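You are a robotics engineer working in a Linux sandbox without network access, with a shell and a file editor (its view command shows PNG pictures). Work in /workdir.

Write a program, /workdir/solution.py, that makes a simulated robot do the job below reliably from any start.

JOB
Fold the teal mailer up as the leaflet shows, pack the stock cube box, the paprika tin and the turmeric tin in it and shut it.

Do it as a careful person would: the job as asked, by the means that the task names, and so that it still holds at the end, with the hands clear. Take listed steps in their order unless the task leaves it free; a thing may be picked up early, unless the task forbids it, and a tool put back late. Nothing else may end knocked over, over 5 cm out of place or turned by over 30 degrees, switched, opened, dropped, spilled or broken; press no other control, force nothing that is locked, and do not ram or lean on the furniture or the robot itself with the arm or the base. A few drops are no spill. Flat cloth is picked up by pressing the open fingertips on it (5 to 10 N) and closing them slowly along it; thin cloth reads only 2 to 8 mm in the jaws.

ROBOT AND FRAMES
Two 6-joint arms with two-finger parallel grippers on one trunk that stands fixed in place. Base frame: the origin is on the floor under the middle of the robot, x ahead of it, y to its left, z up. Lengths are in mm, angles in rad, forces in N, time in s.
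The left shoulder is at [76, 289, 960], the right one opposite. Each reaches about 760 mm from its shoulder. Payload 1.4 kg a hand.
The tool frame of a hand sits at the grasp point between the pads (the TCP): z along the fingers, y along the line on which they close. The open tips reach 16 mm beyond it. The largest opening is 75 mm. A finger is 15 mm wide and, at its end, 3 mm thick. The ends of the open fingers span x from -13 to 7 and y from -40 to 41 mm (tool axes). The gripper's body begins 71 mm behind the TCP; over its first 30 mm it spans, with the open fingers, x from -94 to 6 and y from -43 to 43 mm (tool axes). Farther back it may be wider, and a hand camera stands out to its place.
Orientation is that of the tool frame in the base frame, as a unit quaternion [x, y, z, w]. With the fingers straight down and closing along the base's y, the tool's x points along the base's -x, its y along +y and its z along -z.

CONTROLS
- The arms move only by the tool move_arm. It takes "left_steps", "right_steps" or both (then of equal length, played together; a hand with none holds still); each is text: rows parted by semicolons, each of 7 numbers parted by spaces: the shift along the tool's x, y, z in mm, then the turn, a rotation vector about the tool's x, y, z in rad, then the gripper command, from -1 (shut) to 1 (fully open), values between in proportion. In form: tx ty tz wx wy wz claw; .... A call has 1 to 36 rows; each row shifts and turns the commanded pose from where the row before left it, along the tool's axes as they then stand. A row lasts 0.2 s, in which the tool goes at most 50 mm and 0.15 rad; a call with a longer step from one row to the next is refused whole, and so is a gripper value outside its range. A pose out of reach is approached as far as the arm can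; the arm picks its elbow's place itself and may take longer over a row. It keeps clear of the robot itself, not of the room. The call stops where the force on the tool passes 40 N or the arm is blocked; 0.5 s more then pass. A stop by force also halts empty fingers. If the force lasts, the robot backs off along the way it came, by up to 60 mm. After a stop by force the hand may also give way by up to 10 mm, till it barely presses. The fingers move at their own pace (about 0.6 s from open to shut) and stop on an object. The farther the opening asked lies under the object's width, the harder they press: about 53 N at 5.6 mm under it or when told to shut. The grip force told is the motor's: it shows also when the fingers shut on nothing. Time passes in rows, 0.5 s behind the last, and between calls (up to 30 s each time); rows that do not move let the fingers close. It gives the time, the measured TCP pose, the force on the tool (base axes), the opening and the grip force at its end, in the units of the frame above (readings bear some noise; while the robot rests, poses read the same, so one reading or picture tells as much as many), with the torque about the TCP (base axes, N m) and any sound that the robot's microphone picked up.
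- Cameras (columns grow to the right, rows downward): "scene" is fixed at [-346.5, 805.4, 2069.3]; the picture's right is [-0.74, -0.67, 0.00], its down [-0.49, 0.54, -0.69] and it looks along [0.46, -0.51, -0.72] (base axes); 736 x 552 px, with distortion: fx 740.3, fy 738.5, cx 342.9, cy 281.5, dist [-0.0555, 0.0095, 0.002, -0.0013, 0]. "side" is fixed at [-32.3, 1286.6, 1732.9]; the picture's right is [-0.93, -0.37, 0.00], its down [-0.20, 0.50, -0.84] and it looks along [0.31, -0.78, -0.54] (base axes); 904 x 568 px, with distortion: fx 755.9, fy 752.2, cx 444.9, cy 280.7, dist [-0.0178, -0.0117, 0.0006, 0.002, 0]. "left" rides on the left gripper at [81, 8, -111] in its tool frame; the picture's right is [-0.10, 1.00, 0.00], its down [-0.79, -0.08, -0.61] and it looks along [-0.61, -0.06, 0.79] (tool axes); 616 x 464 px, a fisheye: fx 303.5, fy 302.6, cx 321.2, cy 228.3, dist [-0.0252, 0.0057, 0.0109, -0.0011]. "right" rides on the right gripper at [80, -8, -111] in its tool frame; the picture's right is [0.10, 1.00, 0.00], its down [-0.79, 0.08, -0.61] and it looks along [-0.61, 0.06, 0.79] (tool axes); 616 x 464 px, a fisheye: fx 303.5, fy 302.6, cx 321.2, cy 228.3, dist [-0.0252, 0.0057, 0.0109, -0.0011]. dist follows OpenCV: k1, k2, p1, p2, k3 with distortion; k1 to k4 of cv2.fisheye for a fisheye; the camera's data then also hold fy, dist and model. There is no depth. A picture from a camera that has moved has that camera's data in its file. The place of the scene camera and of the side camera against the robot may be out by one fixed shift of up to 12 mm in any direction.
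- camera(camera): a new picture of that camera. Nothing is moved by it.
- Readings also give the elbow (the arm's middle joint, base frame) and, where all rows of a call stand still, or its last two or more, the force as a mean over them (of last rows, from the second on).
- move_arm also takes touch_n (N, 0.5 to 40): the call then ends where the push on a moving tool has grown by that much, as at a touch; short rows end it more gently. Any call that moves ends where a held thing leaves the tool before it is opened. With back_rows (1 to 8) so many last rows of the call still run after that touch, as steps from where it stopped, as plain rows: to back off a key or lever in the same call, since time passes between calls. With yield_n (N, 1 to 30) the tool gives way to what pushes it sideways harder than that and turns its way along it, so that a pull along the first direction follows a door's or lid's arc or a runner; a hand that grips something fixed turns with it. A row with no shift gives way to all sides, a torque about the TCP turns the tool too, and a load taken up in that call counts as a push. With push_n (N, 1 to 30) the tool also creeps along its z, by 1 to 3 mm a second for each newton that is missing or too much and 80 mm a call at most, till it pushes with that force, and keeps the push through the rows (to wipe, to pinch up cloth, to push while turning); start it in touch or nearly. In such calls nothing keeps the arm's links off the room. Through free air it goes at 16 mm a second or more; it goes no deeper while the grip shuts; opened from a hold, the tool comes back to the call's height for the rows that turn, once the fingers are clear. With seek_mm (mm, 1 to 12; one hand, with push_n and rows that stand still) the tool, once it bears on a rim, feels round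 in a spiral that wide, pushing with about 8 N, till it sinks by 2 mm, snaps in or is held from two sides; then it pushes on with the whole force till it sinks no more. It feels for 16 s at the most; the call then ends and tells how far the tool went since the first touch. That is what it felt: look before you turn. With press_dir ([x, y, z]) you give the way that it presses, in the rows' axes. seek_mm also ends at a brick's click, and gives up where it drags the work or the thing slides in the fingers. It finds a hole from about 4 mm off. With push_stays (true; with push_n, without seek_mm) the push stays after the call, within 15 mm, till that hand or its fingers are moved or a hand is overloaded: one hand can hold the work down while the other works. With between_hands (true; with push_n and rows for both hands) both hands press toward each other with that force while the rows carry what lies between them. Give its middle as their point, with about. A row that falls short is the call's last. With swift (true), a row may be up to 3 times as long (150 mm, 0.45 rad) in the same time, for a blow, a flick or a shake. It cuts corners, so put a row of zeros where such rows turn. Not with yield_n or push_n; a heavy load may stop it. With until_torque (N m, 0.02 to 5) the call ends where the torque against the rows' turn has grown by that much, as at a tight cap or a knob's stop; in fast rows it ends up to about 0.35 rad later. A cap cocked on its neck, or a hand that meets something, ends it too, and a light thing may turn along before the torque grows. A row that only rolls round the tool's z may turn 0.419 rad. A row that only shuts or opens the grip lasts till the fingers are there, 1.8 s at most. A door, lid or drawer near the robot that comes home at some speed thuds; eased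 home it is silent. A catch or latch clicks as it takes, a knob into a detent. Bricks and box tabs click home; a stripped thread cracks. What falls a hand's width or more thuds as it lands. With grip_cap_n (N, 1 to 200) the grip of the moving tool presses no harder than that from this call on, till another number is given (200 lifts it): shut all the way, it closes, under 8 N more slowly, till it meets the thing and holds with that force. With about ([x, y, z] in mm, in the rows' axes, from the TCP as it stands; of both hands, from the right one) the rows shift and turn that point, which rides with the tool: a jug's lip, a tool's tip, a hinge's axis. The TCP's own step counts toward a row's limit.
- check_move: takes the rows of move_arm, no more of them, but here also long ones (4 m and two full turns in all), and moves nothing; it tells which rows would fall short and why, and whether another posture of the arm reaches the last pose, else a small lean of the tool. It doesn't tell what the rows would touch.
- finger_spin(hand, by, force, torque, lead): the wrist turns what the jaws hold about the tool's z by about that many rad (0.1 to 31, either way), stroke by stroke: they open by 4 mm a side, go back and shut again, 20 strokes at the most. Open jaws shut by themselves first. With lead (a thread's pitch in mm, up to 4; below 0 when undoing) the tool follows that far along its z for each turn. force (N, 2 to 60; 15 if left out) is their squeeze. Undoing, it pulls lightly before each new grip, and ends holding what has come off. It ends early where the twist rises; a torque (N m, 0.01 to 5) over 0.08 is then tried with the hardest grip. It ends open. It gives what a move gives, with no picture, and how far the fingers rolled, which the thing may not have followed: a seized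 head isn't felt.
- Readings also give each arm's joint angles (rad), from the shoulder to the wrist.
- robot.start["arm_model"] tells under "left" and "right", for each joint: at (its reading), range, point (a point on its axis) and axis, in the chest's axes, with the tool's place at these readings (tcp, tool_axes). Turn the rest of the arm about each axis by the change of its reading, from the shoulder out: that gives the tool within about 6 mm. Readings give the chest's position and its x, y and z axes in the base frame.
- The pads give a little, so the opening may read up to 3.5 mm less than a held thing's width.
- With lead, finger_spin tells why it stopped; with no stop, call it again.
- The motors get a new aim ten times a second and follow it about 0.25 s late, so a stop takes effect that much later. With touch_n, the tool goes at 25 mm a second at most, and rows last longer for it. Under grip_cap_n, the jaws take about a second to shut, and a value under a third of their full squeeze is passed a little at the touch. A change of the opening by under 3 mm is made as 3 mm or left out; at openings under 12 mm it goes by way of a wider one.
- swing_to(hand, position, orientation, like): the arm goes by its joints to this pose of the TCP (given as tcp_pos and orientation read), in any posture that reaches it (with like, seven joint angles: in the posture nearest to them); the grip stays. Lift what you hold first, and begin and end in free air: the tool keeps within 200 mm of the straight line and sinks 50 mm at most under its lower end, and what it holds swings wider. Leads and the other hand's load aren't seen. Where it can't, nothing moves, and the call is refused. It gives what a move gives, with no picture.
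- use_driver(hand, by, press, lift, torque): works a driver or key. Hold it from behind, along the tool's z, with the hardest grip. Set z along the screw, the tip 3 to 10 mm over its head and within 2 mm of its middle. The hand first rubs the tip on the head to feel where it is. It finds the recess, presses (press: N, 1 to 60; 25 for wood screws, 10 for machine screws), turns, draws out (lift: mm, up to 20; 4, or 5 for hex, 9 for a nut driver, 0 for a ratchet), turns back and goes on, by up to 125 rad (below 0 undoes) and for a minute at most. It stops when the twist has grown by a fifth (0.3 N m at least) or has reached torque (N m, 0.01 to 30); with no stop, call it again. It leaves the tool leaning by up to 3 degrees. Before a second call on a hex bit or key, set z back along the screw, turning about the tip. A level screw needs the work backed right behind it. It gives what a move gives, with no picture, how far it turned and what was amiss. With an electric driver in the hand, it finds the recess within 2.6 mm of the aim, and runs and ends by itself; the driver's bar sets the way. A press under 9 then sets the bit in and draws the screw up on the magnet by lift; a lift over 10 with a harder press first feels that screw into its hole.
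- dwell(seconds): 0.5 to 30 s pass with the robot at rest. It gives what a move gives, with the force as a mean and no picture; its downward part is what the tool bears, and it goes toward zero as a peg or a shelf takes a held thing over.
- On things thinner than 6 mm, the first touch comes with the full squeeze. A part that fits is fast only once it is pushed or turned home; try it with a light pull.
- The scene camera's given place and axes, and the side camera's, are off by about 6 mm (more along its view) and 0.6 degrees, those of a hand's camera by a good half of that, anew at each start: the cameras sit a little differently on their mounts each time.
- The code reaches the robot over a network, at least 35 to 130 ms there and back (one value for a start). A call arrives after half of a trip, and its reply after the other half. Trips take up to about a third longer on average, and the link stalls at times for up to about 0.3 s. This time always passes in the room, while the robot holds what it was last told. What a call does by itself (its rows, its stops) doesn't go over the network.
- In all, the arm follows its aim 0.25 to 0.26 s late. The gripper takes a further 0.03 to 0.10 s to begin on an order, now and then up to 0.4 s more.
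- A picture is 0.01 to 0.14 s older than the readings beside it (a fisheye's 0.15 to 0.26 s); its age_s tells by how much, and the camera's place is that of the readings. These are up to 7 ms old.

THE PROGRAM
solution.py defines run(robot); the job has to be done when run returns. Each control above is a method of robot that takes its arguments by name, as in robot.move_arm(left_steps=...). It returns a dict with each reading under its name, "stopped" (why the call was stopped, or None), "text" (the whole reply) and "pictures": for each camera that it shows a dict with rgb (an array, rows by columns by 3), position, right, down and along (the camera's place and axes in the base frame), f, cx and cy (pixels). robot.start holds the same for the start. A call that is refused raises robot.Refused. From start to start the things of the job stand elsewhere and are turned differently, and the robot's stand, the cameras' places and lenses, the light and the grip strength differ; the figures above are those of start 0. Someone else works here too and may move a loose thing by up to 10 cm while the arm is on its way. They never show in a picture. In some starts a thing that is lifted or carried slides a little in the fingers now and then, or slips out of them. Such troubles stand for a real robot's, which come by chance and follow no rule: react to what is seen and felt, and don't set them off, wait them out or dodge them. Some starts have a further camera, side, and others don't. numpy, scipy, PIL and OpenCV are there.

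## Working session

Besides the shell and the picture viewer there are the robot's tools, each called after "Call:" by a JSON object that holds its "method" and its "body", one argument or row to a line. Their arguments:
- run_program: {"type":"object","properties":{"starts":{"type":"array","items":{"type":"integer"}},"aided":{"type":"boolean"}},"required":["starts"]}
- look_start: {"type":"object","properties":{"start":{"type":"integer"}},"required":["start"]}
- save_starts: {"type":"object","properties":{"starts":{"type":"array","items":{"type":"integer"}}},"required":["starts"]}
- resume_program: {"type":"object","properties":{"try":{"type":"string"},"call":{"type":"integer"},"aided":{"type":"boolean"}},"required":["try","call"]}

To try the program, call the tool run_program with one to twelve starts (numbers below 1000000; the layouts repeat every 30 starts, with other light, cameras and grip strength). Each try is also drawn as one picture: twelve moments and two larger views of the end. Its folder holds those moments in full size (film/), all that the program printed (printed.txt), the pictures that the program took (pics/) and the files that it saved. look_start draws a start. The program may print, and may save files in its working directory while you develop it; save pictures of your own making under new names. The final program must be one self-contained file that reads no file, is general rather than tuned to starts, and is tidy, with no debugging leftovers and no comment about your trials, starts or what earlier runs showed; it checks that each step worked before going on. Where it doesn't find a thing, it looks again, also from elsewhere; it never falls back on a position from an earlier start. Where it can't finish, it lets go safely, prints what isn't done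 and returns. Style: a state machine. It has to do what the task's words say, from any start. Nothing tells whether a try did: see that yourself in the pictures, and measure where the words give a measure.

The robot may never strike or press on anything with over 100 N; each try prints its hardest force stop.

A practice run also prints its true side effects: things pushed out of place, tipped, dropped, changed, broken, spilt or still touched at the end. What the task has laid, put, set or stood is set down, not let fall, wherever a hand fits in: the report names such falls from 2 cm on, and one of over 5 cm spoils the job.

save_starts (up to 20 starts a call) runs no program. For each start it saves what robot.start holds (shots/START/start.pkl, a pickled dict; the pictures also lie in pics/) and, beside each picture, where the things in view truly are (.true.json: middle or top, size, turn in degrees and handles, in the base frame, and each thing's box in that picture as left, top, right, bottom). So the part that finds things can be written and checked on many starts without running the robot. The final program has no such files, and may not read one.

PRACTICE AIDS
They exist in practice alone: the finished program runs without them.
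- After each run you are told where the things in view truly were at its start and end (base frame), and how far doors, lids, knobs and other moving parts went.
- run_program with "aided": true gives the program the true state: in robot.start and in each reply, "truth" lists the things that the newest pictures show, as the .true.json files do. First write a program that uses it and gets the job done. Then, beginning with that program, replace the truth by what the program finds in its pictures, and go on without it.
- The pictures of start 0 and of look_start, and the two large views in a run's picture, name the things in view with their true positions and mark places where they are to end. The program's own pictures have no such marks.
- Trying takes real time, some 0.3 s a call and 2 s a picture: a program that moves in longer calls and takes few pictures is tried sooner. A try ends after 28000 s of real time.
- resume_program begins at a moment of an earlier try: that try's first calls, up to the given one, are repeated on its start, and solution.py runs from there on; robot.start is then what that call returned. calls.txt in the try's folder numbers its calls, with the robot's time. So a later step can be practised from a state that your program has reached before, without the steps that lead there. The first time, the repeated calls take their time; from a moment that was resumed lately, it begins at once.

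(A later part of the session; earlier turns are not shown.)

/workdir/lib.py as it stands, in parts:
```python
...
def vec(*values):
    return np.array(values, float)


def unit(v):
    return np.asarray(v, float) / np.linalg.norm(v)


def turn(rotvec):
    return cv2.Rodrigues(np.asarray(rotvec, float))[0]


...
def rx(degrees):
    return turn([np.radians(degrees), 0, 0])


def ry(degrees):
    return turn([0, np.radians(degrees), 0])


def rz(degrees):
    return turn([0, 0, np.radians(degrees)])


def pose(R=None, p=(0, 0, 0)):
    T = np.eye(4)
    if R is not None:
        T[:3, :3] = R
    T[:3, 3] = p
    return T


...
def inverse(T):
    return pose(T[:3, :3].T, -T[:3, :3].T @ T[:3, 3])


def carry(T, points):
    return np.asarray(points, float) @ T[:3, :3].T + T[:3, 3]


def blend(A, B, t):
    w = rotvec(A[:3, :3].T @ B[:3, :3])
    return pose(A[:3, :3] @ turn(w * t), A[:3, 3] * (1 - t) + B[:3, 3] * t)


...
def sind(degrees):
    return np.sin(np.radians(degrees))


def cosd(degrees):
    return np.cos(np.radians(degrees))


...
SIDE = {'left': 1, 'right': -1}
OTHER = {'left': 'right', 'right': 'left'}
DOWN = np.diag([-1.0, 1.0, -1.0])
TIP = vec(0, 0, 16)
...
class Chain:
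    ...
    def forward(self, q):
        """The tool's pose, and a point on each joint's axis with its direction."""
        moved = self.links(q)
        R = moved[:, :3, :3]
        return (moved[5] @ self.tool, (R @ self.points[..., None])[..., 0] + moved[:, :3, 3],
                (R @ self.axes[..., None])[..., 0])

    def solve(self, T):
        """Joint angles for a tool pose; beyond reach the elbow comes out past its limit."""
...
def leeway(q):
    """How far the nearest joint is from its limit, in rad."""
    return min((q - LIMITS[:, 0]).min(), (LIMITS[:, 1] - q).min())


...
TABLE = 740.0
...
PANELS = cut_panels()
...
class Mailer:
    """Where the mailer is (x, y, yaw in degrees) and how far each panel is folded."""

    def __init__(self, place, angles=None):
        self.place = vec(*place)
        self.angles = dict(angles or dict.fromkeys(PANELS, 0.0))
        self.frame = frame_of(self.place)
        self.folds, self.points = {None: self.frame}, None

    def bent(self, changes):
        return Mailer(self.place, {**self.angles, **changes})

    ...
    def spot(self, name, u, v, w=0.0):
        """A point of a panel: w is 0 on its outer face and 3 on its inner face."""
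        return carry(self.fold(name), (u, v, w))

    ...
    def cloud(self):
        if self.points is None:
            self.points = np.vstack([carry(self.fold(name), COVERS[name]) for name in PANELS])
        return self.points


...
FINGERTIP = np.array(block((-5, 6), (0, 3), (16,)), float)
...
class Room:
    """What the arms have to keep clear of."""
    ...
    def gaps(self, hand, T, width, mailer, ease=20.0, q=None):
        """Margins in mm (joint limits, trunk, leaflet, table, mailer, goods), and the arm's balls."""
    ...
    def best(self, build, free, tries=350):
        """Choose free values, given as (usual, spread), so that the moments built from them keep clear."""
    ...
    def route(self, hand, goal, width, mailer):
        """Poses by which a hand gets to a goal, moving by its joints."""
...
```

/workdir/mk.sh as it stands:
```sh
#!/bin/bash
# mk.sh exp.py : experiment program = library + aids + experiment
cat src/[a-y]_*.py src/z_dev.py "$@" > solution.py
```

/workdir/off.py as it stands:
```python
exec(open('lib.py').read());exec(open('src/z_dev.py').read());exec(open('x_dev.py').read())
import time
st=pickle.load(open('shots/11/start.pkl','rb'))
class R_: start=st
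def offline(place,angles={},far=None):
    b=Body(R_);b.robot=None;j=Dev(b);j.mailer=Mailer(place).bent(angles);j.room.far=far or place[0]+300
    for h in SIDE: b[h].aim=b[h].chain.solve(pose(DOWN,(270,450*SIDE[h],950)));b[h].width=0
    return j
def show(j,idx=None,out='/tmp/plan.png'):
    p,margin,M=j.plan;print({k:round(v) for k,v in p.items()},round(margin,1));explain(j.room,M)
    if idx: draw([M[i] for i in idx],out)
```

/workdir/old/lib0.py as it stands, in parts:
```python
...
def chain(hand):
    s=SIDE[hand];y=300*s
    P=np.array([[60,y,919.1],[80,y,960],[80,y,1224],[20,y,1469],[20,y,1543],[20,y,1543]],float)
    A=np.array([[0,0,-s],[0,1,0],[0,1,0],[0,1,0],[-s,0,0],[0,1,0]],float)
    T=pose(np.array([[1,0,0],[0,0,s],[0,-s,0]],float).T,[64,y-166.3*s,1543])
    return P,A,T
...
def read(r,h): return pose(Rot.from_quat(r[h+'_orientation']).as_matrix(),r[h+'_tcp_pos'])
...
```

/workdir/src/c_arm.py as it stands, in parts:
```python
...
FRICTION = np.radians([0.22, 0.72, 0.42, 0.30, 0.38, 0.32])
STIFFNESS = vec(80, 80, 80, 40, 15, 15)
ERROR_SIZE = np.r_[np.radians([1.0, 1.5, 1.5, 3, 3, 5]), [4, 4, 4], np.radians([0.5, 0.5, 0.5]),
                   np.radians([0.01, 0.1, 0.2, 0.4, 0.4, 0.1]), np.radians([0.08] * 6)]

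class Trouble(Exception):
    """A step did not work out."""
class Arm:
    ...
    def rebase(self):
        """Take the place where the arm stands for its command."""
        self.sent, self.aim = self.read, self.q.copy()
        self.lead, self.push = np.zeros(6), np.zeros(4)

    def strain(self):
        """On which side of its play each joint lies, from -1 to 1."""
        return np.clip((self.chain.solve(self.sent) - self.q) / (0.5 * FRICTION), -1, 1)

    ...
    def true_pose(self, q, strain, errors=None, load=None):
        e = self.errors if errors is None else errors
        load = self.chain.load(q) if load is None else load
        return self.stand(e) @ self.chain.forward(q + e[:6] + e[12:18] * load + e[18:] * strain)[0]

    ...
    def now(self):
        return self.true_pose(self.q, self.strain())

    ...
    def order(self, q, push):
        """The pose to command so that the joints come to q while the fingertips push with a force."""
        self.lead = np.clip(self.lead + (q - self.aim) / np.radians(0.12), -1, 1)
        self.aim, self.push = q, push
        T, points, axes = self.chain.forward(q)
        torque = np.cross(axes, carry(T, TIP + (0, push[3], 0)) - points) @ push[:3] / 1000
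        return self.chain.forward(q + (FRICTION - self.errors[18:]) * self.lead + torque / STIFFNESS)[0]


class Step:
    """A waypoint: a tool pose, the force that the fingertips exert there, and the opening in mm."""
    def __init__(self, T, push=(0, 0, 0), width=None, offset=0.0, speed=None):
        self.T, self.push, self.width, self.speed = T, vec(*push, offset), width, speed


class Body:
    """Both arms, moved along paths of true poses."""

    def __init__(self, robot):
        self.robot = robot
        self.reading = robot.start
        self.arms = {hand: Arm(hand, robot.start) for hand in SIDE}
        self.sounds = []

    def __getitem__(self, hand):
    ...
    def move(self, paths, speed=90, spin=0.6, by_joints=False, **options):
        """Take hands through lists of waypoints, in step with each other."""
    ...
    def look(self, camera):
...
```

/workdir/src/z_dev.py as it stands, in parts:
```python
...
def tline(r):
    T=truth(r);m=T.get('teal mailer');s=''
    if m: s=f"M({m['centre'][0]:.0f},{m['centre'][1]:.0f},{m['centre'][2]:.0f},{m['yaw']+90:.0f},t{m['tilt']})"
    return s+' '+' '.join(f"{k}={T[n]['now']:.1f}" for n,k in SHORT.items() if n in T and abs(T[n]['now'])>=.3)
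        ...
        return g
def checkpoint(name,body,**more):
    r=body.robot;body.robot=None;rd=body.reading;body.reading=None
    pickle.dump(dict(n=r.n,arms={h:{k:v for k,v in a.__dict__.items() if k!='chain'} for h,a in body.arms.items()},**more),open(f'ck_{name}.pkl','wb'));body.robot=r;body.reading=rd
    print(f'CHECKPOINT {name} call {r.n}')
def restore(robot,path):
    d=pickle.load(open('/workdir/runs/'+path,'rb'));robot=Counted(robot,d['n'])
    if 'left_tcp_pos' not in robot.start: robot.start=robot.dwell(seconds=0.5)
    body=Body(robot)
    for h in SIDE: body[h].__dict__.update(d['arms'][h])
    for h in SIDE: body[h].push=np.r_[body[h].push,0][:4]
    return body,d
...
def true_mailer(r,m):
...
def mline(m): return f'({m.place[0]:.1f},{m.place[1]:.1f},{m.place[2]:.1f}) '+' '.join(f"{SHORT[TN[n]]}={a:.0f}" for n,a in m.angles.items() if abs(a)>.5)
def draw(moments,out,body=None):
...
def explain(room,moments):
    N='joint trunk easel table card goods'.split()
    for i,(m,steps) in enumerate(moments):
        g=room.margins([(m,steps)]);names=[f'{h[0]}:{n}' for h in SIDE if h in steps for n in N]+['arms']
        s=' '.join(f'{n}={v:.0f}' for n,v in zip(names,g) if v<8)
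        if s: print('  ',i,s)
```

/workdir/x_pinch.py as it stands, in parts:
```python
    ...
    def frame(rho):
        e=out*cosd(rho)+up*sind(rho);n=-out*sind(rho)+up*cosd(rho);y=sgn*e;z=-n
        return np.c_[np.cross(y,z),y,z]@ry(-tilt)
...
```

```bash
cd /workdir; python - <<'E'
import re
p='src/c_arm.py';s=open(p).read()
s=s.replace("""STIFFNESS = vec(80, 80, 80, 40, 15, 15)
""","""STIFFNESS = vec(80, 80, 80, 40, 15, 15)
FLEX = np.radians([0.04, 0.04, 0.04, 0.3, 0.6, 0.6])
""")
s=s.replace("self.lead, self.push = np.zeros(6), np.zeros(4)","self.lead, self.push, self.torque = np.zeros(6), np.zeros(4), np.zeros(6)")
s=s.replace("return self.true_pose(self.q, self.strain())","return self.true_pose(self.q - FLEX * self.torque, self.strain())")
s=s.replace("return np.clip((self.chain.solve(self.sent) - self.q) / (0.5 * FRICTION), -1, 1)","return np.clip((self.chain.solve(self.sent) - self.q - self.torque / STIFFNESS) / (0.5 * FRICTION), -1, 1)")
s=s.replace("""        torque = np.cross(axes, carry(T, TIP + (0, push[3], 0)) - points) @ push[:3] / 1000
        return self.chain.forward(q + (FRICTION - self.errors[18:]) * self.lead + torque / STIFFNESS)[0]""",
"""        self.torque = np.cross(axes, carry(T, TIP + (0, push[3], 0)) - points) @ push[:3] / 1000
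        return self.chain.forward(q + (FRICTION - self.errors[18:]) * self.lead + self.torque * (1 / STIFFNESS + FLEX))[0]""")
s=s.replace("""        self.T, self.push, self.width, self.speed = T, vec(*push, offset), width, speed
""","""        self.T, self.push, self.width, self.speed = T, vec(*push, offset), width, speed

    def changed(self, shift=0.0, force=0.0):
        return Step(pose(self.T[:3, :3], self.T[:3, 3] + shift), self.push[:3] + force, self.width, self.push[3], self.speed)

    def towards(self, other, t):
        push = self.push + t * (other.push - self.push)
        return Step(blend(self.T, other.T, t), push[:3], self.width + t * (other.width - self.width), push[3], other.speed)

    def tip(self, T=None):
        return carry(self.T if T is None else T, TIP + (0, self.push[3], 0))
""")
open(p,'w').write(s)
p='src/e_model.py';s=open(p).read()
s=s.replace("""    def __init__(self, place, angles=None):
        self.place = vec(*place)""","""    def __init__(self, place, angles=None, yielding=()):
        self.place, self.yielding = vec(*place), yielding""")
s=s.replace("""    def bent(self, changes):
        return Mailer(self.place, {**self.angles, **changes})""","""    def bent(self, changes, yielding=()):
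        \"\"\"The same mailer with other angles; yielding panels are ones that a finger may push aside.\"\"\"
        return Mailer(self.place, {**self.angles, **changes}, yielding)""")
s=s.replace("for name in PANELS])\n        return self.points","for name in PANELS\n                                     if name not in self.yielding])\n        return self.points")
open(p,'w').write(s)
p='src/z_dev.py';s=open(p).read()
s=s.replace("def checkpoint(name,body,**more):","def checkpoint(name,body,**more):")
open(p,'w').write(s)
E
cat > src/g_hands.py <<'E'


# ---------------------------------------------------------------- working with the hands

UP = vec(0, 0, 1)
LEVEL = vec(1, 1, 0)
HOLDING = 25.0


def attitude(mailer, heading, back, left):
    """A hand that points down, is turned by a heading and then leans to the mailer's back and left."""
    return mailer.frame[:3, :3] @ turn(np.radians([-left, back, 0])) @ rz(heading) @ DOWN


def between(A, B, t):
    return blend(pose(A), pose(B), float(np.clip(t, 0, 1)))[:3, :3]


def touching(R, point, towards, width=0.0, finger=0):
    """The pose in which the shut tips, or the tip of one finger (+1 or -1), bear on a point from a direction."""
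    corners = FINGERTIP + (0, width / 2, 0)
    corners = (corners * (1, finger, 1) if finger else np.vstack([corners, corners * (1, -1, 1)])) @ R.T
    middle = corners.mean(0)
    return pose(R, point - middle - towards * ((corners - middle) @ towards).max())


def shifted(T, by):
    return pose(p=by) @ T


def drawn_back(T, mm):
    return T @ pose(p=(0, 0, -mm))


class Hands:
    """Planned moves of the two hands round the mailer."""

    def __init__(self, body):
        self.body, self.room, self.mailer = body, Room(body), None

    def go(self, paths, **options):
        if not self.body.move(paths, **options):
            raise Trouble('a hand met something: ' + self.body.reading['stopped'])

    def travel(self, hand, goal, width):
        vias = self.room.route(hand, goal, width, self.mailer)
        self.go({hand: [Step(T, width=width) for T in vias]}, speed=200, spin=0.7, by_joints=True)

    def rest(self, hand):
        s, (x, y, _) = SIDE[hand], self.mailer.place
        place = vec(290, s * max(s * y + 250, 200), 930)
        self.travel(hand, pose(rz(-45 * s) @ ry(-5) @ DOWN, place), 0.0)

    def holding(self, p, u, v):
        """Steps that bring the shut tips down on the floor: above it, just over it, and pressing."""
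        m = self.mailer
        R = attitude(m, p['hold heading'], p['hold back'], p['hold left'])
        T = touching(R, m.spot('floor', u, v, 3.0), -UP)
        return [Step(shifted(drawn_back(T, 30), 30 * UP), width=0.0), Step(shifted(T, 4 * UP), width=0.0, speed=70),
                Step(T, -HOLDING * UP, width=0.0, speed=25)]

    def plan(self, options):
        """Of several ways to fold, each a hand, a builder of paths and its free values, the one that keeps clearest."""
        found = []
        for hand, build, free in options:
            def moments(p):
                down, *paths = build(p)
                path, other = sum(paths, []), OTHER[hand]
                return [(m, {hand: step, other: down[2 * (0 < k < len(path) - 1)]}) for k, (m, step) in enumerate(path)]
            p, margin = self.room.best(moments, free)
            found.append((margin, hand, build(p), p, moments(p)))
            if margin > 6:
                break
        margin, hand, paths, p, self.moments = max(found, key=lambda way: way[0])
        self.note(f'plan {hand} {margin:.1f} ' + ' '.join(f'{k}={v:.0f}' for k, v in p.items()))
        return hand, paths

    def fold(self, options, seconds):
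        """One hand holds the floor down; the other goes in, bears on the card, dwells and comes out."""
        hand, (down, inward, bearing, outward) = self.plan(options)
        if self.body.robot is None:
            return
        other = OTHER[hand]
        self.travel(other, down[0].T, 0.0)
        self.travel(hand, inward[0][1].T, inward[0][1].width)
        self.go({other: down[1:]})
        self.play(hand, [step for _, step in inward[1:]], 50)
        slid = self.bear(hand, [step for _, step in inward[-1:] + bearing], down[2])
        self.body.robot.dwell(seconds=seconds)
        self.note('held')
        self.go({hand: [step.changed(slid) for _, step in outward], other: down[2].changed(slid)}, speed=70)
        self.go({other: [step.changed(slid) for step in down[1::-1]]})
        self.mailer = outward[-1][0]

    def bear(self, hand, steps, hold):
        """Follow steps against the card's spring, pushing harder where the hand lags. Gives how far the mailer slid."""
        arm, holder = self.body[hand], self.body[OTHER[hand]]
        pin, slid, done, extra, last = hold.tip(holder.now), np.zeros(3), 0.0, 0.0, len(steps) - 1
        for _ in range(last + 8):
            aim = min(done + 1, last)
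            k = min(int(aim - 1e-6), last - 1)
            step = steps[k].towards(steps[k + 1], aim - k)
            way = unit(step.push[:3])
            step = step.changed(slid, extra * way)
            brace = -0.7 * step.push[:3] * LEVEL
            brace *= min(1.0, 0.4 * HOLDING / (np.linalg.norm(brace) + 1e-6))
            self.go({hand: step, OTHER[hand]: hold.changed(force=brace)}, speed=50)
            lag = (step.tip() - slid - step.tip(arm.now)) @ way
            slid = (hold.tip(holder.now) - pin) * LEVEL
            lag += slid @ way
            self.note(f'{aim:.1f} lag {lag:.1f} off {self.mailer.frame[:3, :3].T @ (step.tip(arm.now) - step.tip())} push {np.linalg.norm(step.push[:3]):.1f} slid {slid[:2]} F{arm.force} H{holder.force}')
            done = np.clip(aim - (lag - 2) / np.linalg.norm(steps[k + 1].tip() - steps[k].tip()), 0, aim)
            extra = np.clip(extra + 0.2 * lag, -0.5 * np.linalg.norm(steps[k + 1].push[:3]), 10)
            if aim == last and lag < 2:
                break
        return slid

    def play(self, hand, steps, speed):
        self.go({hand: steps}, speed=speed)

    def note(self, tag):
        pass
E
cat > src/h_folds.py <<'E'


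# ---------------------------------------------------------------- the folds

def springs_to(angle):
    """Where a crease comes to rest after it has been held at an angle."""
    return max(0.0, 0.62 * angle - 4)


def resists(mailer, name, length, start):
    """Torque in N mm with which a crease of some length, at rest at a start angle, pushes back."""
    angle = mailer.angles[name]
    return 0.075 * length * max(0.0, min(angle - start, 0.38 * angle + 9))


def holder(hand, heading, back, out, spread=(35, 15, 15)):
    s = SIDE[hand]
    return dict(zip(('hold heading', 'hold back', 'hold left'), zip((s * heading, back, s * out), spread)))


class Folds(Hands):

    def pinch_up(self, hands, name, at, length, behind, top, seconds, hinge_of=None):
        """Kink a flat panel up: one fingertip pins the card behind its crease, the other pad lifts its edge."""
        m = self.mailer
        hinge = m.frame @ PANELS[hinge_of or name][1]
        out = hinge[:3, 0]
        crease = hinge[:3, 3] + hinge[:3, 1] * (hinge[:3, 1] @ (m.spot('floor', *at) - hinge[:3, 3]))
        pin = crease - behind * out + 1.5 * UP
        wide, shut = min(75.0, length + behind + 7), length + behind - 20

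        def build(p, way):
            def placed(roll, width):
                edge = out * cosd(roll) + UP * sind(roll)
                y, z = way * edge, out * sind(roll) - UP * cosd(roll)
                R = np.c_[np.cross(y, z), y, z] @ ry(-p['tilt'])
                corner = vec(6 if p['tilt'] > 0 else -5, -way * (width / 2 + 3 * (roll > 0)), 16)
                return pose(R, pin - 3 * out * (roll > 0) - R @ corner)

            def lifted(angle, force):
                dx = length * cosd(angle) + 1.5 * sind(angle) + behind
                dy = length * sind(angle) - 1.5 * cosd(angle) - 1.5
                width = np.hypot(dx, dy)
                return Step(placed(np.degrees(np.arctan2(dy, dx)), width), -force * UP, width, -way * width / 2)
            slant = -np.degrees(4 / wide)
            seat = placed(slant, wide)
            return ([Step(shifted(seat, mm * UP), width=wide) for mm in (40, 4)] + [Step(seat, -21 * UP, wide, speed=15)],
                    Step(placed(slant, length + behind), -21 * UP, shut, -0.1 * way * wide),
                    [lifted(angle, 21) for angle in np.linspace(top / 3, top, 3)], lifted(0.4 * top, 8))
        plans = []
        for hand in hands:
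            for way in (-1, 1):
                def moments(p):
                    down, _, lift, _ = build(p, way)
                    return [(m, {hand: down[0]}), (m, {hand: down[2]}), (m.bent({name: top}), {hand: lift[-1]})]
                p, margin = self.room.best(moments, {'tilt': (0, 20)}, 40)
                plans.append((min(margin, 7) - abs(p['tilt']) / 20 - 0.01 * len(plans), hand, way, p))
        margin, hand, way, p = max(plans)
        self.note(f'pinch {name} {hand} {way} {p["tilt"]:.0f} {margin:.1f}')
        if self.body.robot is None:
            return
        down, pinch, lift, lower = build(p, way)
        self.travel(hand, down[0].T, wide)
        self.go({hand: down[1:]}, speed=60)
        self.go({hand: [pinch] * 5}, grip_cap_n=12)
        for step in lift + [lower]:
            step.width = shut
        self.go({hand: lift}, spin=0.4)
        self.note('lifted')
        self.body.robot.dwell(seconds=seconds)
        free = Step(lower.T, -8 * UP, wide, lower.push[3])
        self.go({hand: [lower, free, free, Step(shifted(free.T, 40 * UP))]}, spin=0.5, grip_cap_n=200)
        self.mailer = m.bent({name: springs_to(top) - 2})
        self.rest(hand)

    def raise_front(self, top=132):
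        m, start = self.mailer, self.mailer.angles['front']

        def way(hand):
            s = SIDE[hand]

            def build(p):
                first = attitude(m, p['heading'], p['back'], p['left'])
                last = attitude(m, p['heading'], p['end back'], p['end left'])
                v, inward, bearing = p['v'], [], []
                finger = int(np.sign(first[:, 1] @ m.way(-1, 0, 0)))
                edge = m.spot('front', -117, v)
                sunk = min(edge[2] - TABLE, 11)
                slope = np.tan(np.radians(-p['back']))
                foot = touching(first, edge + m.way(slope * (sunk - 1.5), 0, 0), m.way(1, 0, 0), 75, finger)
                foot[2, 3] = touching(first, edge - sunk * UP, -UP, 75, finger)[2, 3]
                for by, press, speed in (((-30, 0, 40), 0, None), ((-12, 0, 6), 0, None), ((-6, 0, 0), 1, 10), ((0, 0, 0), 1, 10)):
                    inward.append((m, Step(shifted(foot, m.way(*by)), -press * UP, 75, 37 * finger, speed)))
                inward[-1][1].push[:3] += m.way(3, 0, 0)
                for angle in np.linspace(start + 12, top, int((top - start) / 14) + 1):
                    bent = m.bent({'front': angle})
                    width = np.interp(angle, (55, 110), (75, 28))
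                    if angle < 55:
                        T = shifted(foot, bent.spot('front', -117, v) - edge)
                    else:
                        T = touching(between(first, last, (angle - 55) / 50), bent.spot('front', -59 - 48, v),
                                     bent.inward('front'), width, finger)
                    push = resists(bent, 'front', 190, start) / np.interp(angle, (55, 70), (58, 48)) * bent.inward('front')
                    bearing.append((bent, Step(T, push + m.way(np.interp(angle, (25, 50), (4, 0)), 0, 0), width, finger * width / 2)))
                rest = m.bent({'front': springs_to(top)})
                outward = [(bent, Step(step.T, 0.3 * step.push[:3], step.width, step.push[3])) for bent, step in bearing[-2::-1]
                           if bent.angles['front'] > rest.angles['front']]
                clear = shifted(touching(first, rest.spot('front', -59 - 48, v), rest.inward('front'), 60, finger), m.way(-12, 0, 0))
                outward += [(rest, Step(clear, width=60)), (rest, Step(shifted(clear, m.way(-5, 10 * s, 50)), width=60))]
                return self.holding(p, p['hold u'], v - s * p['apart']), inward, bearing, outward
            return hand, build, {'heading': (-90 * s, 3), 'back': (-35, 5), 'left': (0, 3), 'end back': (-20, 15),
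                                 'end left': (15 * s, 15), 'v': (20 * s, 25), 'hold u': (20, 10), 'apart': (25, 15),
                                 **holder(OTHER[hand], -70, 0, 40)}
        self.fold([way('left'), way('right')], 8)

    def raise_back(self, hands, top=132):
        m, start = self.mailer, self.mailer.angles['back']

        def way(hand):
            s, wing = SIDE[hand], f'{hand} wing'
            soft = (wing, f'{hand} back ear')

            def build(p):
                def lying(lean, skew):
                    return m.frame[:3, :3] @ rz(-s * skew) @ rx(-s * lean) @ rz(s * p['roll']) @ DOWN
                low, flat, last = lying(p['low lean'], p['skew']), lying(p['lean'], p['skew']), lying(p['end lean'], p['end skew'])
                inward, bearing = [], []
                for R, u, v, w, angle, speed in ((low, 180, 175, 45, 0, None), (low, 180, 150, 7, 0, None), (low, 180, 142, 1.5, 0, 15),
                                                 (low, 180, 116, 1.5, 0, 25), (flat, 172, 92, 24, 12, None), (flat, 150, 72, 27, 20, None)):
                    bent = m.bent({'back': max(angle, start)}, soft + ('lid', 'flap') * (angle > 0))
                    T = touching(R, carry(m.frame, (u, s * v, w)), -UP)
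                    inward.append((bent, Step(T, 2 * (angle > 0) * UP, 0.0, speed=speed)))
                if start > 25:
                    inward = []
                for angle in np.linspace(max(35, start), top, int((top - max(35, start)) / 14) + 1):
                    r = np.interp(angle, (65, 100), (60, 49))
                    bent = m.bent({'back': angle}, soft * int(angle < 100))
                    T = touching(between(flat, last, (angle - 80) / 50), bent.spot('back', 59 + r, s * 74), bent.inward('back'))
                    bearing.append((bent, Step(T, resists(bent, 'back', 190, start) / r * bent.inward('back'), 0.0)))
                if not inward:
                    bent, step = bearing.pop(0)
                    near = shifted(step.T, -14 * bent.inward('back'))
                    inward = [(bent, Step(T, width=0.0)) for T in (drawn_back(near, 100), near, step.T)]
                rest = m.bent({'back': springs_to(top)}, soft)
                outward = [(bent, Step(step.T, 0.3 * step.push[:3], 0.0)) for bent, step in bearing[-2::-1]
                           if bent.angles['back'] > rest.angles['back']]
                clear = touching(flat, rest.spot('back', 59 + 55, s * 74, -12), rest.inward('back'))
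                outward += [(rest, Step(clear, width=0.0)), (rest, Step(drawn_back(clear, 100), width=0.0))]
                return self.holding(p, p['hold u'], s * (74 - p['apart'])), inward, bearing, outward
            return hand, build, {'low lean': (54, 4), 'lean': (64, 6), 'skew': (0, 12), 'roll': (0, 8), 'end lean': (50, 15),
                                 'end skew': (0, 20), 'hold u': (10, 8), 'apart': (30, 15), **holder(OTHER[hand], 40, -30, 35)}
        self.fold([way(hand) for hand in hands], 8)
E
cat > x_dev.py <<'E'
class Dev(Folds):
    slow=False
    def note(s,tag):
        if s.body.robot is None: return print('  ',tag)
        print('  ',tag,tline(s.body.robot.last),s.body.reading['stopped'] or '',*s.body.sounds);s.body.sounds.clear()
    def play(s,hand,steps,speed):
        if not s.slow: s.go({hand:steps},speed=speed);return s.note('moved')
        for k,st in enumerate(steps):
            s.go({hand:[st]},speed=speed);a=s.body[hand];I=inverse(s.mailer.frame)
            s.note(f"{k} tip{carry(I,st.tip(a.now))} off{I[:3,:3]@(st.tip(a.now)-st.tip())} w{a.width:.0f} F{I[:3,:3]@a.force}")
    def sync(s,cams=('scene','side')):
        for c in cams:
            s.body.look(c);s.mailer=true_mailer(s.body.robot.last,s.mailer)
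        print('STATE',mline(s.mailer))
    def save(s,name): checkpoint(name,s.body,place=s.mailer.place,angles=s.mailer.angles)
def resume(robot,path):
    b,d=restore(robot,path);j=Dev(b);j.mailer=Mailer(d['place'],d.get('angles'));j.room.far=700;return j
E
cat >> off.py <<'E'
def show(j,idx=None,out='/tmp/plan.png'):
    M=j.moments;explain(j.room,M)
    if idx: draw([M[i] for i in idx],out)
E
cat src/[a-y]_*.py > lib.py; cat > /tmp/t.py <<'E'
exec(open('off.py').read())
for pl in [(376,95,-6.6),(380,100,0),(380,40,0),(380,100,20),(380,200,0),(380,200,-20)]:
  for h in SIDE:
    t=time.time();j=offline(pl,{h+' wing':20});print(pl);j.raise_back([h]);show(j);print(time.time()-t)
E
python /tmp/t.py 2>&1 | cut -c1-220 | grep -v '^   [0-9]* .*card=[0-9]*$' | head -90
```

```text
(376, 95, -6.6)
   plan left -21.7 low lean=59 lean=55 skew=-20 roll=13 end lean=50 end skew=-33 hold u=8 apart=42 hold heading=-52 hold back=-25 hold left=-37
   10 l:card=0 r:card=-12
   11 l:card=-4 r:card=-20
   12 l:card=-2 r:card=-22
   13 l:card=-4 r:card=-20
   14 l:card=0 r:card=-12
6.151238203048706
(376, 95, -6.6)
   plan right -21.2 low lean=53 lean=64 skew=-2 roll=4 end lean=50 end skew=-16 hold u=3 apart=35 hold heading=38 hold back=-30 hold left=27
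   2 r:table=8
   3 r:table=8
6.113535404205322
(380, 100, 0)
   plan left -21.8 low lean=58 lean=55 skew=-18 roll=13 end lean=50 end skew=-37 hold u=8 apart=41 hold heading=-51 hold back=-25 hold left=-36
   9 l:card=1 r:card=-0
   10 l:card=0 r:card=-13
   11 l:card=-6 r:card=-21
   12 l:card=-5 r:card=-22
   13 l:card=-6 r:card=-21
   14 l:card=0 r:card=-13
   15 l:card=1 r:card=-0
6.16962456703186
(380, 100, 0)
   plan right -21.1 low lean=54 lean=64 skew=-3 roll=0 end lean=51 end skew=-15 hold u=8 apart=14 hold heading=19 hold back=-16 hold left=27
6.244128227233887
(380, 40, 0)
   plan left -15.3 low lean=56 lean=55 skew=-22 roll=-1 end lean=53 end skew=-34 hold u=-10 apart=34 hold heading=-61 hold back=-40 hold left=-30
   12 l:card=-0 r:card=-15
6.044417858123779
(380, 40, 0)
   plan right -21.7 low lean=57 lean=66 skew=-12 roll=1 end lean=56 end skew=-7 hold u=6 apart=28 hold heading=-3 hold back=-31 hold left=40
   2 r:table=6
   3 r:table=6
6.163280487060547
(380, 100, 20)
   plan left -22.1 low lean=55 lean=63 skew=6 roll=2 end lean=57 end skew=-13 hold u=14 apart=25 hold heading=-27 hold back=-34 hold left=-35
   2 l:table=7
   3 l:table=7
   10 l:card=6 r:card=-13
   11 l:card=2 r:card=-21
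   12 l:card=6 r:card=-22
   13 l:card=2 r:card=-21
   14 l:card=6 r:card=-13
6.244027137756348
(380, 100, 20)
   plan right -21.4 low lean=60 lean=53 skew=-31 roll=11 end lean=74 end skew=-13 hold u=15 apart=32 hold heading=12 hold back=-33 hold left=29
   0 r:joint=4
   1 r:table=-5
   2 r:table=-10
   3 r:table=-10
   10 l:card=-14 r:card=-1
   11 l:card=-21 r:card=-3
   12 l:card=-21 r:table=6 r:card=-4
   13 l:card=-21 r:card=-3
   14 l:card=-14 r:card=-1
   16 r:card=-1
6.275402545928955
(380, 200, 0)
   plan left -21.9 low lean=59 lean=54 skew=-25 roll=10 end lean=56 end skew=-20 hold u=22 apart=42 hold heading=-58 hold back=-17 hold left=-19
   0 l:joint=-1
   1 l:table=-3
   2 l:table=-8
   3 l:table=-8
   9 l:card=1 r:card=-10
   10 l:card=1 r:card=-22
   11 l:card=-1 r:card=-22
   12 l:card=2 r:card=-22
   13 l:card=-1 r:card=-22
   14 l:card=1 r:card=-22
   15 l:card=1 r:card=-10
   16 l:card=1 r:card=-5
6.228320837020874
(380, 200, 0)
   plan right -22.0 low lean=53 lean=62 skew=-9 roll=11 end lean=51 end skew=-15 hold u=-7 apart=49 hold heading=6 hold back=-33 hold left=20
   1 r:table=6
   2 r:table=0
   3 r:table=0
6.109982013702393
(380, 200, -20)
   plan left -23.1 low lean=54 lean=59 skew=-45 roll=15 end lean=70 end skew=-34 hold u=23 apart=30 hold heading=1 hold back=-5 hold left=-29
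   0 l:joint=4
   1 l:table=-1
   2 l:table=-6
   3 l:table=-6
   7 l:card=2 r:card=-5
   8 l:card=3 r:card=-17
   9 l:card=2 r:card=-23
   10 l:card=1 r:card=-23
   11 l:card=-7 r:card=-15
```

```bash
cd /workdir; cat > /tmp/t.py <<'E'
exec(open('off.py').read())
import itertools
j=offline((380,100,0))
for top in (130,122):
 for hand,uv in [('right',(10,45)),('right',(-5,45)),('right',(10,0)),('right',(-5,0)),('right',(0,-40)),('left',(0,-45)),('left',(0,0))]:
  m=j.mailer.bent({'back':top});res=[];s=SIDE[hand]
  for az in range(0,121,15):
    for lean in range(35,66,5):
      for hd in range(-180,180,20):
        b,l=-lean*cosd(az),s*lean*sind(az)
        R=attitude(m,hd,b,l);T=touching(R,m.spot('floor',*uv,3),-UP)
        if leeway(j.body[hand].chain.solve(T))<.05: continue
        g,_=j.room.gaps(hand,T,0,m);res.append((round(g.min(),1),az,lean,hd,round(b),round(l),int(g.argmin())))
  print(top,hand,uv,sorted(res)[::-1][:4])
E
python /tmp/t.py 2>&1 | sed 's/np.float64//g' | cut -c1-220
```

```text
130 right (10, 45) [((6.1), 15, 55, 100, -53, -14, 4), ((4.5), 0, 50, 100, -50, 0, 4), ((4.0), 30, 60, 100, -52, -30, 4), ((3.5), 0, 60, 80, -60, 0, 4)]
130 right (-5, 45) [((10.2), 15, 50, 100, -48, -13, 4), ((7.9), 30, 55, 100, -48, -27, 4), ((7.5), 0, 45, 100, -45, 0, 4), ((6.4), 0, 50, 100, -50, 0, 4)]
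130 right (10, 0) [((5.9), 15, 55, 100, -53, -14, 4), ((3.6), 30, 60, 100, -52, -30, 4), ((2.9), 0, 50, 100, -50, 0, 4), ((2.0), 15, 60, 100, -58, -16, 4)]
130 right (-5, 0) [((7.8), 30, 55, 100, -48, -27, 4), ((7.6), 15, 55, 100, -53, -14, 4), ((7.4), 15, 50, 100, -48, -13, 4), ((7.1), 0, 45, 100, -45, 0, 4)]
130 right (0, -40) [((6.6), 15, 55, 100, -53, -14, 4), ((4.8), 0, 55, 80, -55, 0, 4), ((4.4), 0, 50, 100, -50, 0, 4), ((3.3), 15, 60, 80, -58, -16, 4)]
130 left (0, -45) [((5.2), 0, 45, -100, -45, 0, 4), ((3.6), 15, 50, -100, -48, 13, 4), ((3.1), 15, 55, -100, -53, 14, 1), ((3.0), 0, 50, -100, -50, 0, 4)]
130 left (0, 0) [((0.8), 0, 55, -80, -55, 0, 4), ((0.1), 0, 50, -100, -50, 0, 4), ((-0.6), 15, 50, -120, -48, 13, 4), ((-1.2), 0, 55, -100, -55, 0, 4)]
122 right (10, 45) [((9.0), 15, 45, 100, -43, -12, 4), ((8.9), 30, 55, 100, -48, -27, 4), ((8.7), 15, 50, 100, -48, -13, 4), ((8.5), 0, 55, 80, -55, 0, 4)]
122 right (-5, 45) [((12.1), 30, 45, 100, -39, -22, 4), ((11.5), 0, 50, 80, -50, 0, 4), ((11.4), 15, 40, 100, -39, -10, 4), ((10.9), 30, 50, 100, -43, -25, 4)]
122 right (10, 0) [((11.0), 15, 50, 100, -48, -13, 4), ((9.1), 30, 55, 100, -48, -27, 4), ((8.5), 0, 55, 80, -55, 0, 4), ((8.5), 0, 45, 100, -45, 0, 4)]
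122 right (-5, 0) [((12.6), 15, 45, 100, -43, -12, 4), ((11.7), 30, 50, 100, -43, -25, 4), ((10.9), 0, 40, 100, -40, 0, 4), ((10.8), 15, 50, 100, -48, -13, 4)]
122 right (0, -40) [((11.6), 15, 45, 100, -43, -12, 4), ((10.9), 15, 50, 100, -48, -13, 4), ((9.9), 0, 50, 80, -50, 0, 4), ((9.4), 30, 45, 120, -39, -22, 4)]
122 left (0, -45) [((11.1), 15, 45, -100, -43, 12, 4), ((10.1), 0, 40, -100, -40, 0, 4), ((10.0), 0, 50, -80, -50, 0, 4), ((9.6), 15, 50, -100, -48, 13, 4)]
122 left (0, 0) [((9.2), 0, 50, -80, -50, 0, 4), ((8.6), 15, 50, -100, -48, 13, 4), ((8.5), 15, 55, -80, -53, 14, 4), ((8.2), 30, 50, -120, -43, 25, 4)]
```

```bash
cd /workdir; sed -i "s/'hold u': (10, 8), 'apart': (30, 15), \*\*holder(OTHER\[hand\], 40, -30, 35)}/'hold u': (0, 8), 'apart': (30, 15), **holder(OTHER[hand], -98, -49, 12, (12, 8, 12))}/; s/def raise_back(self, hands, top=132)/def raise_back(self, hands, top=129)/" src/h_folds.py; cat src/[a-y]_*.py > lib.py; cat > /tmp/t.py <<'E'
exec(open('off.py').read())
for pl in [(376,95,-6.6),(380,40,0),(380,100,20),(380,200,0),(380,200,-20),(350,100,0),(420,150,0)]:
  print(pl)
  for h in SIDE:
    j=offline(pl,{h+' wing':20});j.raise_back([h])
  j=offline(pl,{'back':77,'front':7});j.raise_front()
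E
python /tmp/t.py 2>&1 | cut -c1-200
```

```text
(376, 95, -6.6)
   plan left 2.0 low lean=49 lean=61 skew=-19 roll=6 end lean=35 end skew=4 hold u=1 apart=22 hold heading=102 hold back=-49 hold left=-16
   plan right 4.8 low lean=54 lean=70 skew=1 roll=-0 end lean=41 end skew=-1 hold u=-6 apart=25 hold heading=-98 hold back=-47 hold left=12
   plan left 6.1 heading=-88 back=-29 left=1 end back=-34 end left=24 v=36 hold u=14 apart=32 hold heading=83 hold back=1 hold left=-37
(380, 40, 0)
   plan left 2.7 low lean=53 lean=60 skew=-7 roll=1 end lean=48 end skew=-5 hold u=5 apart=35 hold heading=97 hold back=-49 hold left=-11
   plan right 3.8 low lean=54 lean=67 skew=-3 roll=-1 end lean=40 end skew=-2 hold u=-7 apart=25 hold heading=-101 hold back=-47 hold left=16
   plan left 5.1 heading=-92 back=-28 left=2 end back=-33 end left=21 v=-3 hold u=16 apart=43 hold heading=80 hold back=-4 hold left=-41
(380, 100, 20)
   plan left 5.1 low lean=53 lean=71 skew=2 roll=0 end lean=53 end skew=16 hold u=-5 apart=21 hold heading=99 hold back=-48 hold left=-13
   plan right -0.2 low lean=61 lean=68 skew=-31 roll=-11 end lean=55 end skew=-16 hold u=6 apart=40 hold heading=-105 hold back=-45 hold left=23
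   plan left 8.3 heading=-91 back=-35 left=0 end back=-38 end left=16 v=-20 hold u=20 apart=44 hold heading=77 hold back=-6 hold left=-37
(380, 200, 0)
   plan left 0.1 low lean=54 lean=61 skew=-24 roll=-4 end lean=50 end skew=-8 hold u=-0 apart=31 hold heading=106 hold back=-43 hold left=-18
   plan right 2.6 low lean=53 lean=60 skew=-9 roll=2 end lean=62 end skew=20 hold u=-6 apart=18 hold heading=-104 hold back=-44 hold left=9
   plan left 5.5 heading=-90 back=-28 left=1 end back=-36 end left=22 v=9 hold u=14 apart=28 hold heading=81 hold back=-1 hold left=-39
(380, 200, -20)
   plan left -2.5 low lean=56 lean=61 skew=-45 roll=-3 end lean=45 end skew=0 hold u=-3 apart=54 hold heading=111 hold back=-45 hold left=-26
   plan right 2.7 low lean=54 lean=62 skew=-5 roll=1 end lean=43 end skew=-0 hold u=-8 apart=19 hold heading=-101 hold back=-43 hold left=0
   plan left 6.7 heading=-87 back=-29 left=-3 end back=-36 end left=23 v=25 hold u=20 apart=25 hold heading=87 hold back=-0 hold left=-42
(350, 100, 0)
   plan left 3.0 low lean=54 lean=68 skew=-5 roll=-5 end lean=45 end skew=-9 hold u=5 apart=26 hold heading=101 hold back=-47 hold left=-17
   plan right 4.8 low lean=52 lean=70 skew=2 roll=1 end lean=41 end skew=-4 hold u=-1 apart=24 hold heading=-103 hold back=-44 hold left=12
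   plan left -14.9 heading=-90 back=-18 left=4 end back=-29 end left=33 v=-11 hold u=20 apart=29 hold heading=77 hold back=-5 hold left=-45
(420, 150, 0)
   plan left 0.5 low lean=53 lean=60 skew=-26 roll=6 end lean=50 end skew=-5 hold u=-5 apart=35 hold heading=100 hold back=-45 hold left=-13
   plan right 2.3 low lean=56 lean=61 skew=-14 roll=-0 end lean=44 end skew=0 hold u=-5 apart=25 hold heading=-106 hold back=-48 hold left=20
   plan left 9.1 heading=-87 back=-35 left=2 end back=-38 end left=20 v=10 hold u=14 apart=32 hold heading=80 hold back=-1 hold left=-36
```

```bash
cd /workdir; cat > e.py <<'E'
def run(robot):
    j=resume(robot,'018_start11/ck_drag.pkl');j.rest('left');j.rest('right');j.sync(['side'])
    j.pinch_up(['left'],'left wing',(187,87),49,15,38,2.5);j.sync(['side']);j.save('wing')
    j.slow=True;j.raise_back(['left']);j.sync(['side']);j.rest('left');j.rest('right');j.sync();j.save('back')
E
./mk.sh x_dev.py e.py
```

```text
(no output)
```

Call:
{"method": "resume_program", "body": {
  "try": "018_start11",
  "call": 40,
  "aided": true
}}

```text
start 11: the program ran to its end; ended at 126 s after 36 calls; force stops 0; side effects: kit box is still touched; kit box right front ear is still touched; picture: runs/030_start11/film.png
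truly, at the start (base frame, mm): teal mailer middle [364.0, 84.0, 741.0], turned -96.0 degrees; stock cube box middle [683.0, -249.0, 762.0], turned -71.0 degrees; teal mailer inside top [368.0, 84.0, 743.0], turned -96.0 degrees; paprika tin middle [603.0, -277.0, 762.0], turned -71.0 degrees; turmeric tin middle [523.0, -305.0, 762.0], turned -71.0 degrees; teal mailer front wall middle [277.0, 93.0, 741.0], turned to 0.0 degrees (shut 90.0, open 0.0); teal mailer right front ear middle [265.0, -27.0, 741.0], turned to -0.0 degrees (shut 90.0, open 0.0); teal mailer right outer wall middle [351.0, -43.0, 741.0], turned to -0.0 degrees (shut 90.0, open 0.0); teal mailer right wall top middle [347.0, -75.0, 741.0], turned to 0.0 degrees (shut 90.0, open 0.0); teal mailer right inner wall middle [344.0, -107.0, 741.0], turned to 0.0 degrees (shut 90.0, open 0.0); teal mailer left front ear middle [290.0, 214.0, 741.0], turned to -0.0 degrees (shut 90.0, open 0.0); teal mailer back wall middle [452.0, 75.0, 741.0], turned to -0.0 degrees (shut 90.0, open 0.0); teal mailer right back ear middle [437.0, -45.0, 741.0], turned to 0.0 degrees (shut 90.0, open 0.0); teal mailer left outer wall middle [377.0, 211.0, 741.0], turned to -0.0 degrees (shut 90.0, open 0.0); teal mailer left wall top middle [381.0, 243.0, 741.0], turned to 0.0 degrees (shut 90.0, open 0.0); teal mailer left back ear middle [463.0, 195.0, 741.0], turned to 0.0 degrees (shut 90.0, open 0.0)
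truly, at the end (base frame, mm): teal mailer middle [273.0, -224.0, 932.0], turned -117.0 degrees; stock cube box middle [683.0, -249.0, 762.0], turned -71.0 degrees; teal mailer inside top [275.0, -226.0, 929.0], turned -117.0 degrees; paprika tin middle [603.0, -277.0, 762.0], turned -71.0 degrees; turmeric tin middle [523.0, -305.0, 762.0], turned -71.0 degrees; teal mailer back wall middle [311.0, -270.0, 887.0], turned to 68.7 degrees (shut 90.0, open 0.0); teal mailer front wall middle [255.0, -173.0, 1001.0], turned to 0.3 degrees (shut 90.0, open 0.0); teal mailer left outer wall middle [325.0, -123.0, 872.0], turned to 1.0 degrees (shut 90.0, open 0.0); teal mailer left front ear middle [304.0, -79.0, 944.0], turned to 0.2 degrees (shut 90.0, open 0.0); teal mailer left back ear middle [359.0, -174.0, 830.0], turned to -1.1 degrees (shut 90.0, open 0.0); teal mailer left wall top middle [338.0, -98.0, 858.0], turned to 0.5 degrees (shut 90.0, open 0.0); teal mailer lid middle [390.0, -306.0, 893.0], turned to -0.4 degrees (shut 90.0, open 0.0); teal mailer right outer wall middle [222.0, -324.0, 991.0], turned to 0.0 degrees (shut 90.0, open 0.0); teal mailer left lid wing middle [435.0, -218.0, 851.0], turned to 22.6 degrees (shut 90.0, open 0.0); teal mailer left inner wall middle [352.0, -73.0, 843.0], turned to 0.3 degrees (shut 90.0, open 0.0); teal mailer right front ear middle [207.0, -270.0, 1057.0], turned to -0.0 degrees (shut 90.0, open 0.0)
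truly, parts that move: teal mailer front wall turns from 90 (shut) to 0 (open) degrees: 0 at the start, 0 to 0.3 on the way, 0.3 at the end; teal mailer right front ear turns from 90 (shut) to 0 (open) degrees: -0 at the start, -0 to -0 on the way, -0 at the end; teal mailer right outer wall turns from 90 (shut) to 0 (open) degrees: -0 at the start, -0 to 0.1 on the way, 0 at the end; teal mailer right wall top turns from 90 (shut) to 0 (open) degrees: 0 at the start, 0 to 0 on the way, -0 at the end; teal mailer right inner wall turns from 90 (shut) to 0 (open) degrees: 0 at the start, 0 to 0 on the way, -0 at the end; teal mailer left front ear turns from 90 (shut) to 0 (open) degrees: -0 at the start, -0 to 0.2 on the way, 0.2 at the end; teal mailer back wall turns from 90 (shut) to 0 (open) degrees: -0 at the start, -0.1 to 136.4 on the way, 68.7 at the end; teal mailer right back ear turns from 90 (shut) to 0 (open) degrees: 0 at the start, -1.2 to 0 on the way, -1.1 at the end
ed M(377,97,742,-6,t0) wL=35.8 flap=0.3 
STATE (374.4,96.1,-7.2) wL=18
CHECKPOINT wing call 51
   plan left 2.2 low lean=52 lean=61 skew=-20 roll=5 end lean=35 end skew=6 hold u=2 apart=34 hold heading=103 hold back=-45 hold left=-15 M(375,96,742,-7,t0)  
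   0 tip[177.4 150.    6.3] off[-3.1 -0.2 -3.3] w0 F[ 9.3  4.2 -3.9] M(375,96,741,-7,t0) wL=10.8 
   1 tip[178.4 141.9   2.6] off[-2.  -0.3 -1.5] w0 F[ 7.   3.7 -2. ] M(375,96,741,-7,t0) wL=10.8 flap=0.3 
   2 tip[181.6 125.8   2.8] off[ 1.2  9.6 -1.4] w0 F[ 7.   5.  -1.8] M(375,96,741,-7,t0) wL=18.6 flap=0.3 
   3 tip[179.5 106.   26.7] off[ 7.  13.8 -0.3] w0 F[ 8.6  6.1 -3.8] M(375,96,741,-7,t0) B=4.6 lid=2.4 wL=43.4 flap=0.3 
   4 tip[165.3  94.6  29.7] off[14.9 22.4 -0.2] w0 F[ 6.7  7.3 -4.5] M(375,96,741,-7,t0) B=10.4 lid=5.5 wL=48.8 flap=0.3 
   1.0 lag 9.1 off [21.2 21.1  3.7] push 5.3 slid [ 0.1 -0.7] F[ 9.5  4.6 -6.1] H[-5.9 -1.1 25.1] M(375,96,741,-7,t0) B=19.8 lid=7.5 wL=45.2 flap=0.3 
   1.8 lag 9.9 off [17.  21.2  3.9] push 8.2 slid [ 0.4 -0.1] F[10.   7.  -5.2] H[-10.1  -4.5  25.4] M(375,96,741,-7,t0) B=32.7 lid=5.2 wL=45.1 flap=0.3 
   2.3 lag 7.4 off [13.  19.5  6.5] push 10.9 slid [0.2 0.2] F[10.4  6.7 -0.3] H[-11.   -0.9  25. ] M(375,96,741,-7,t0) B=44.0 lid=5.0 wL=42.7 flap=0.3 
   3.0 lag 2.5 off [ 5.4 15.9  2.9] push 13.5 slid [ 1.5 -0.2] F[ 8.4  5.9 -2.8] H[-12.5  -0.2  25.2] M(376,95,741,-8,t0) F=0.3 B=61.5 oL=0.3 lid=2.1 wL=37.8 flap=0.3 
   4.0 lag -7.0 off [-5.7  8.8  3.5] push 16.2 slid [ 2.2 -1.4] F[2.8 4.2 1.7] H[-14.3  -2.6  25.5] M(376,94,741,-8,t0) F=0.3 B=88.5 oL=0.3 wL=23.7 flap=0.3 
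   5.0 lag -31.2 off [-29.6 -10.1 -11. ] push 17.5 slid [ 2.6 -1.8] F[3.8 0.8 0.4] H[-13.7  -1.2  24.6] M(377,94,741,-9,t0) F=0.3 B=134.4 eLB=-0.3 lid=0.5 wL=22.6 flap=0.3 
   6.0 lag -19.8 off [-17.4  -9.8  -9.4] push 13.2 slid [ 2.7 -2.2] F[-1.8 -1.1  3.9] H[-13.   -1.4  26.4] M(377,94,741,-8,t0) F=0.3 B=134.9 eLB=-1.0 lid=-0.4 wL=22.6 flap=0.3 
   7.0 lag -9.2 off [ -6.4 -10.8  -5.9] push 11.0 slid [ 3.3 -1.8] F[ 5.6 -0.9  6.8] H[-9.5 -1.6 25.9] M(377,94,741,-8,t0) F=0.3 B=136.4 eLB=-3.3 lid=-3.1 wL=22.6 flap=0.3 
   7.0 lag -7.7 off [-6.1 -9.5 -5.7] push 9.2 slid [ 2.4 -2.1] F[ 3.6 -0.5  3.4] H[-8.5  0.4 24.2] M(377,94,741,-8,t0) F=0.3 B=136.3 eLB=-3.7 lid=-2.9 wL=22.6 flap=0.3 
   held M(377,94,741,-8,t0) F=0.3 B=136.3 eLB=-3.7 lid=-2.9 wL=22.6 flap=0.3 
STATE (354.4,92.2,-8.3) B=78 eLB=-1 eRB=-1 oL=1 wL=23
STATE (263.7,-225.8,-29.7) B=69 eLB=-1 eRB=-1 oL=1 wL=23
CHECKPOINT back call 76
```

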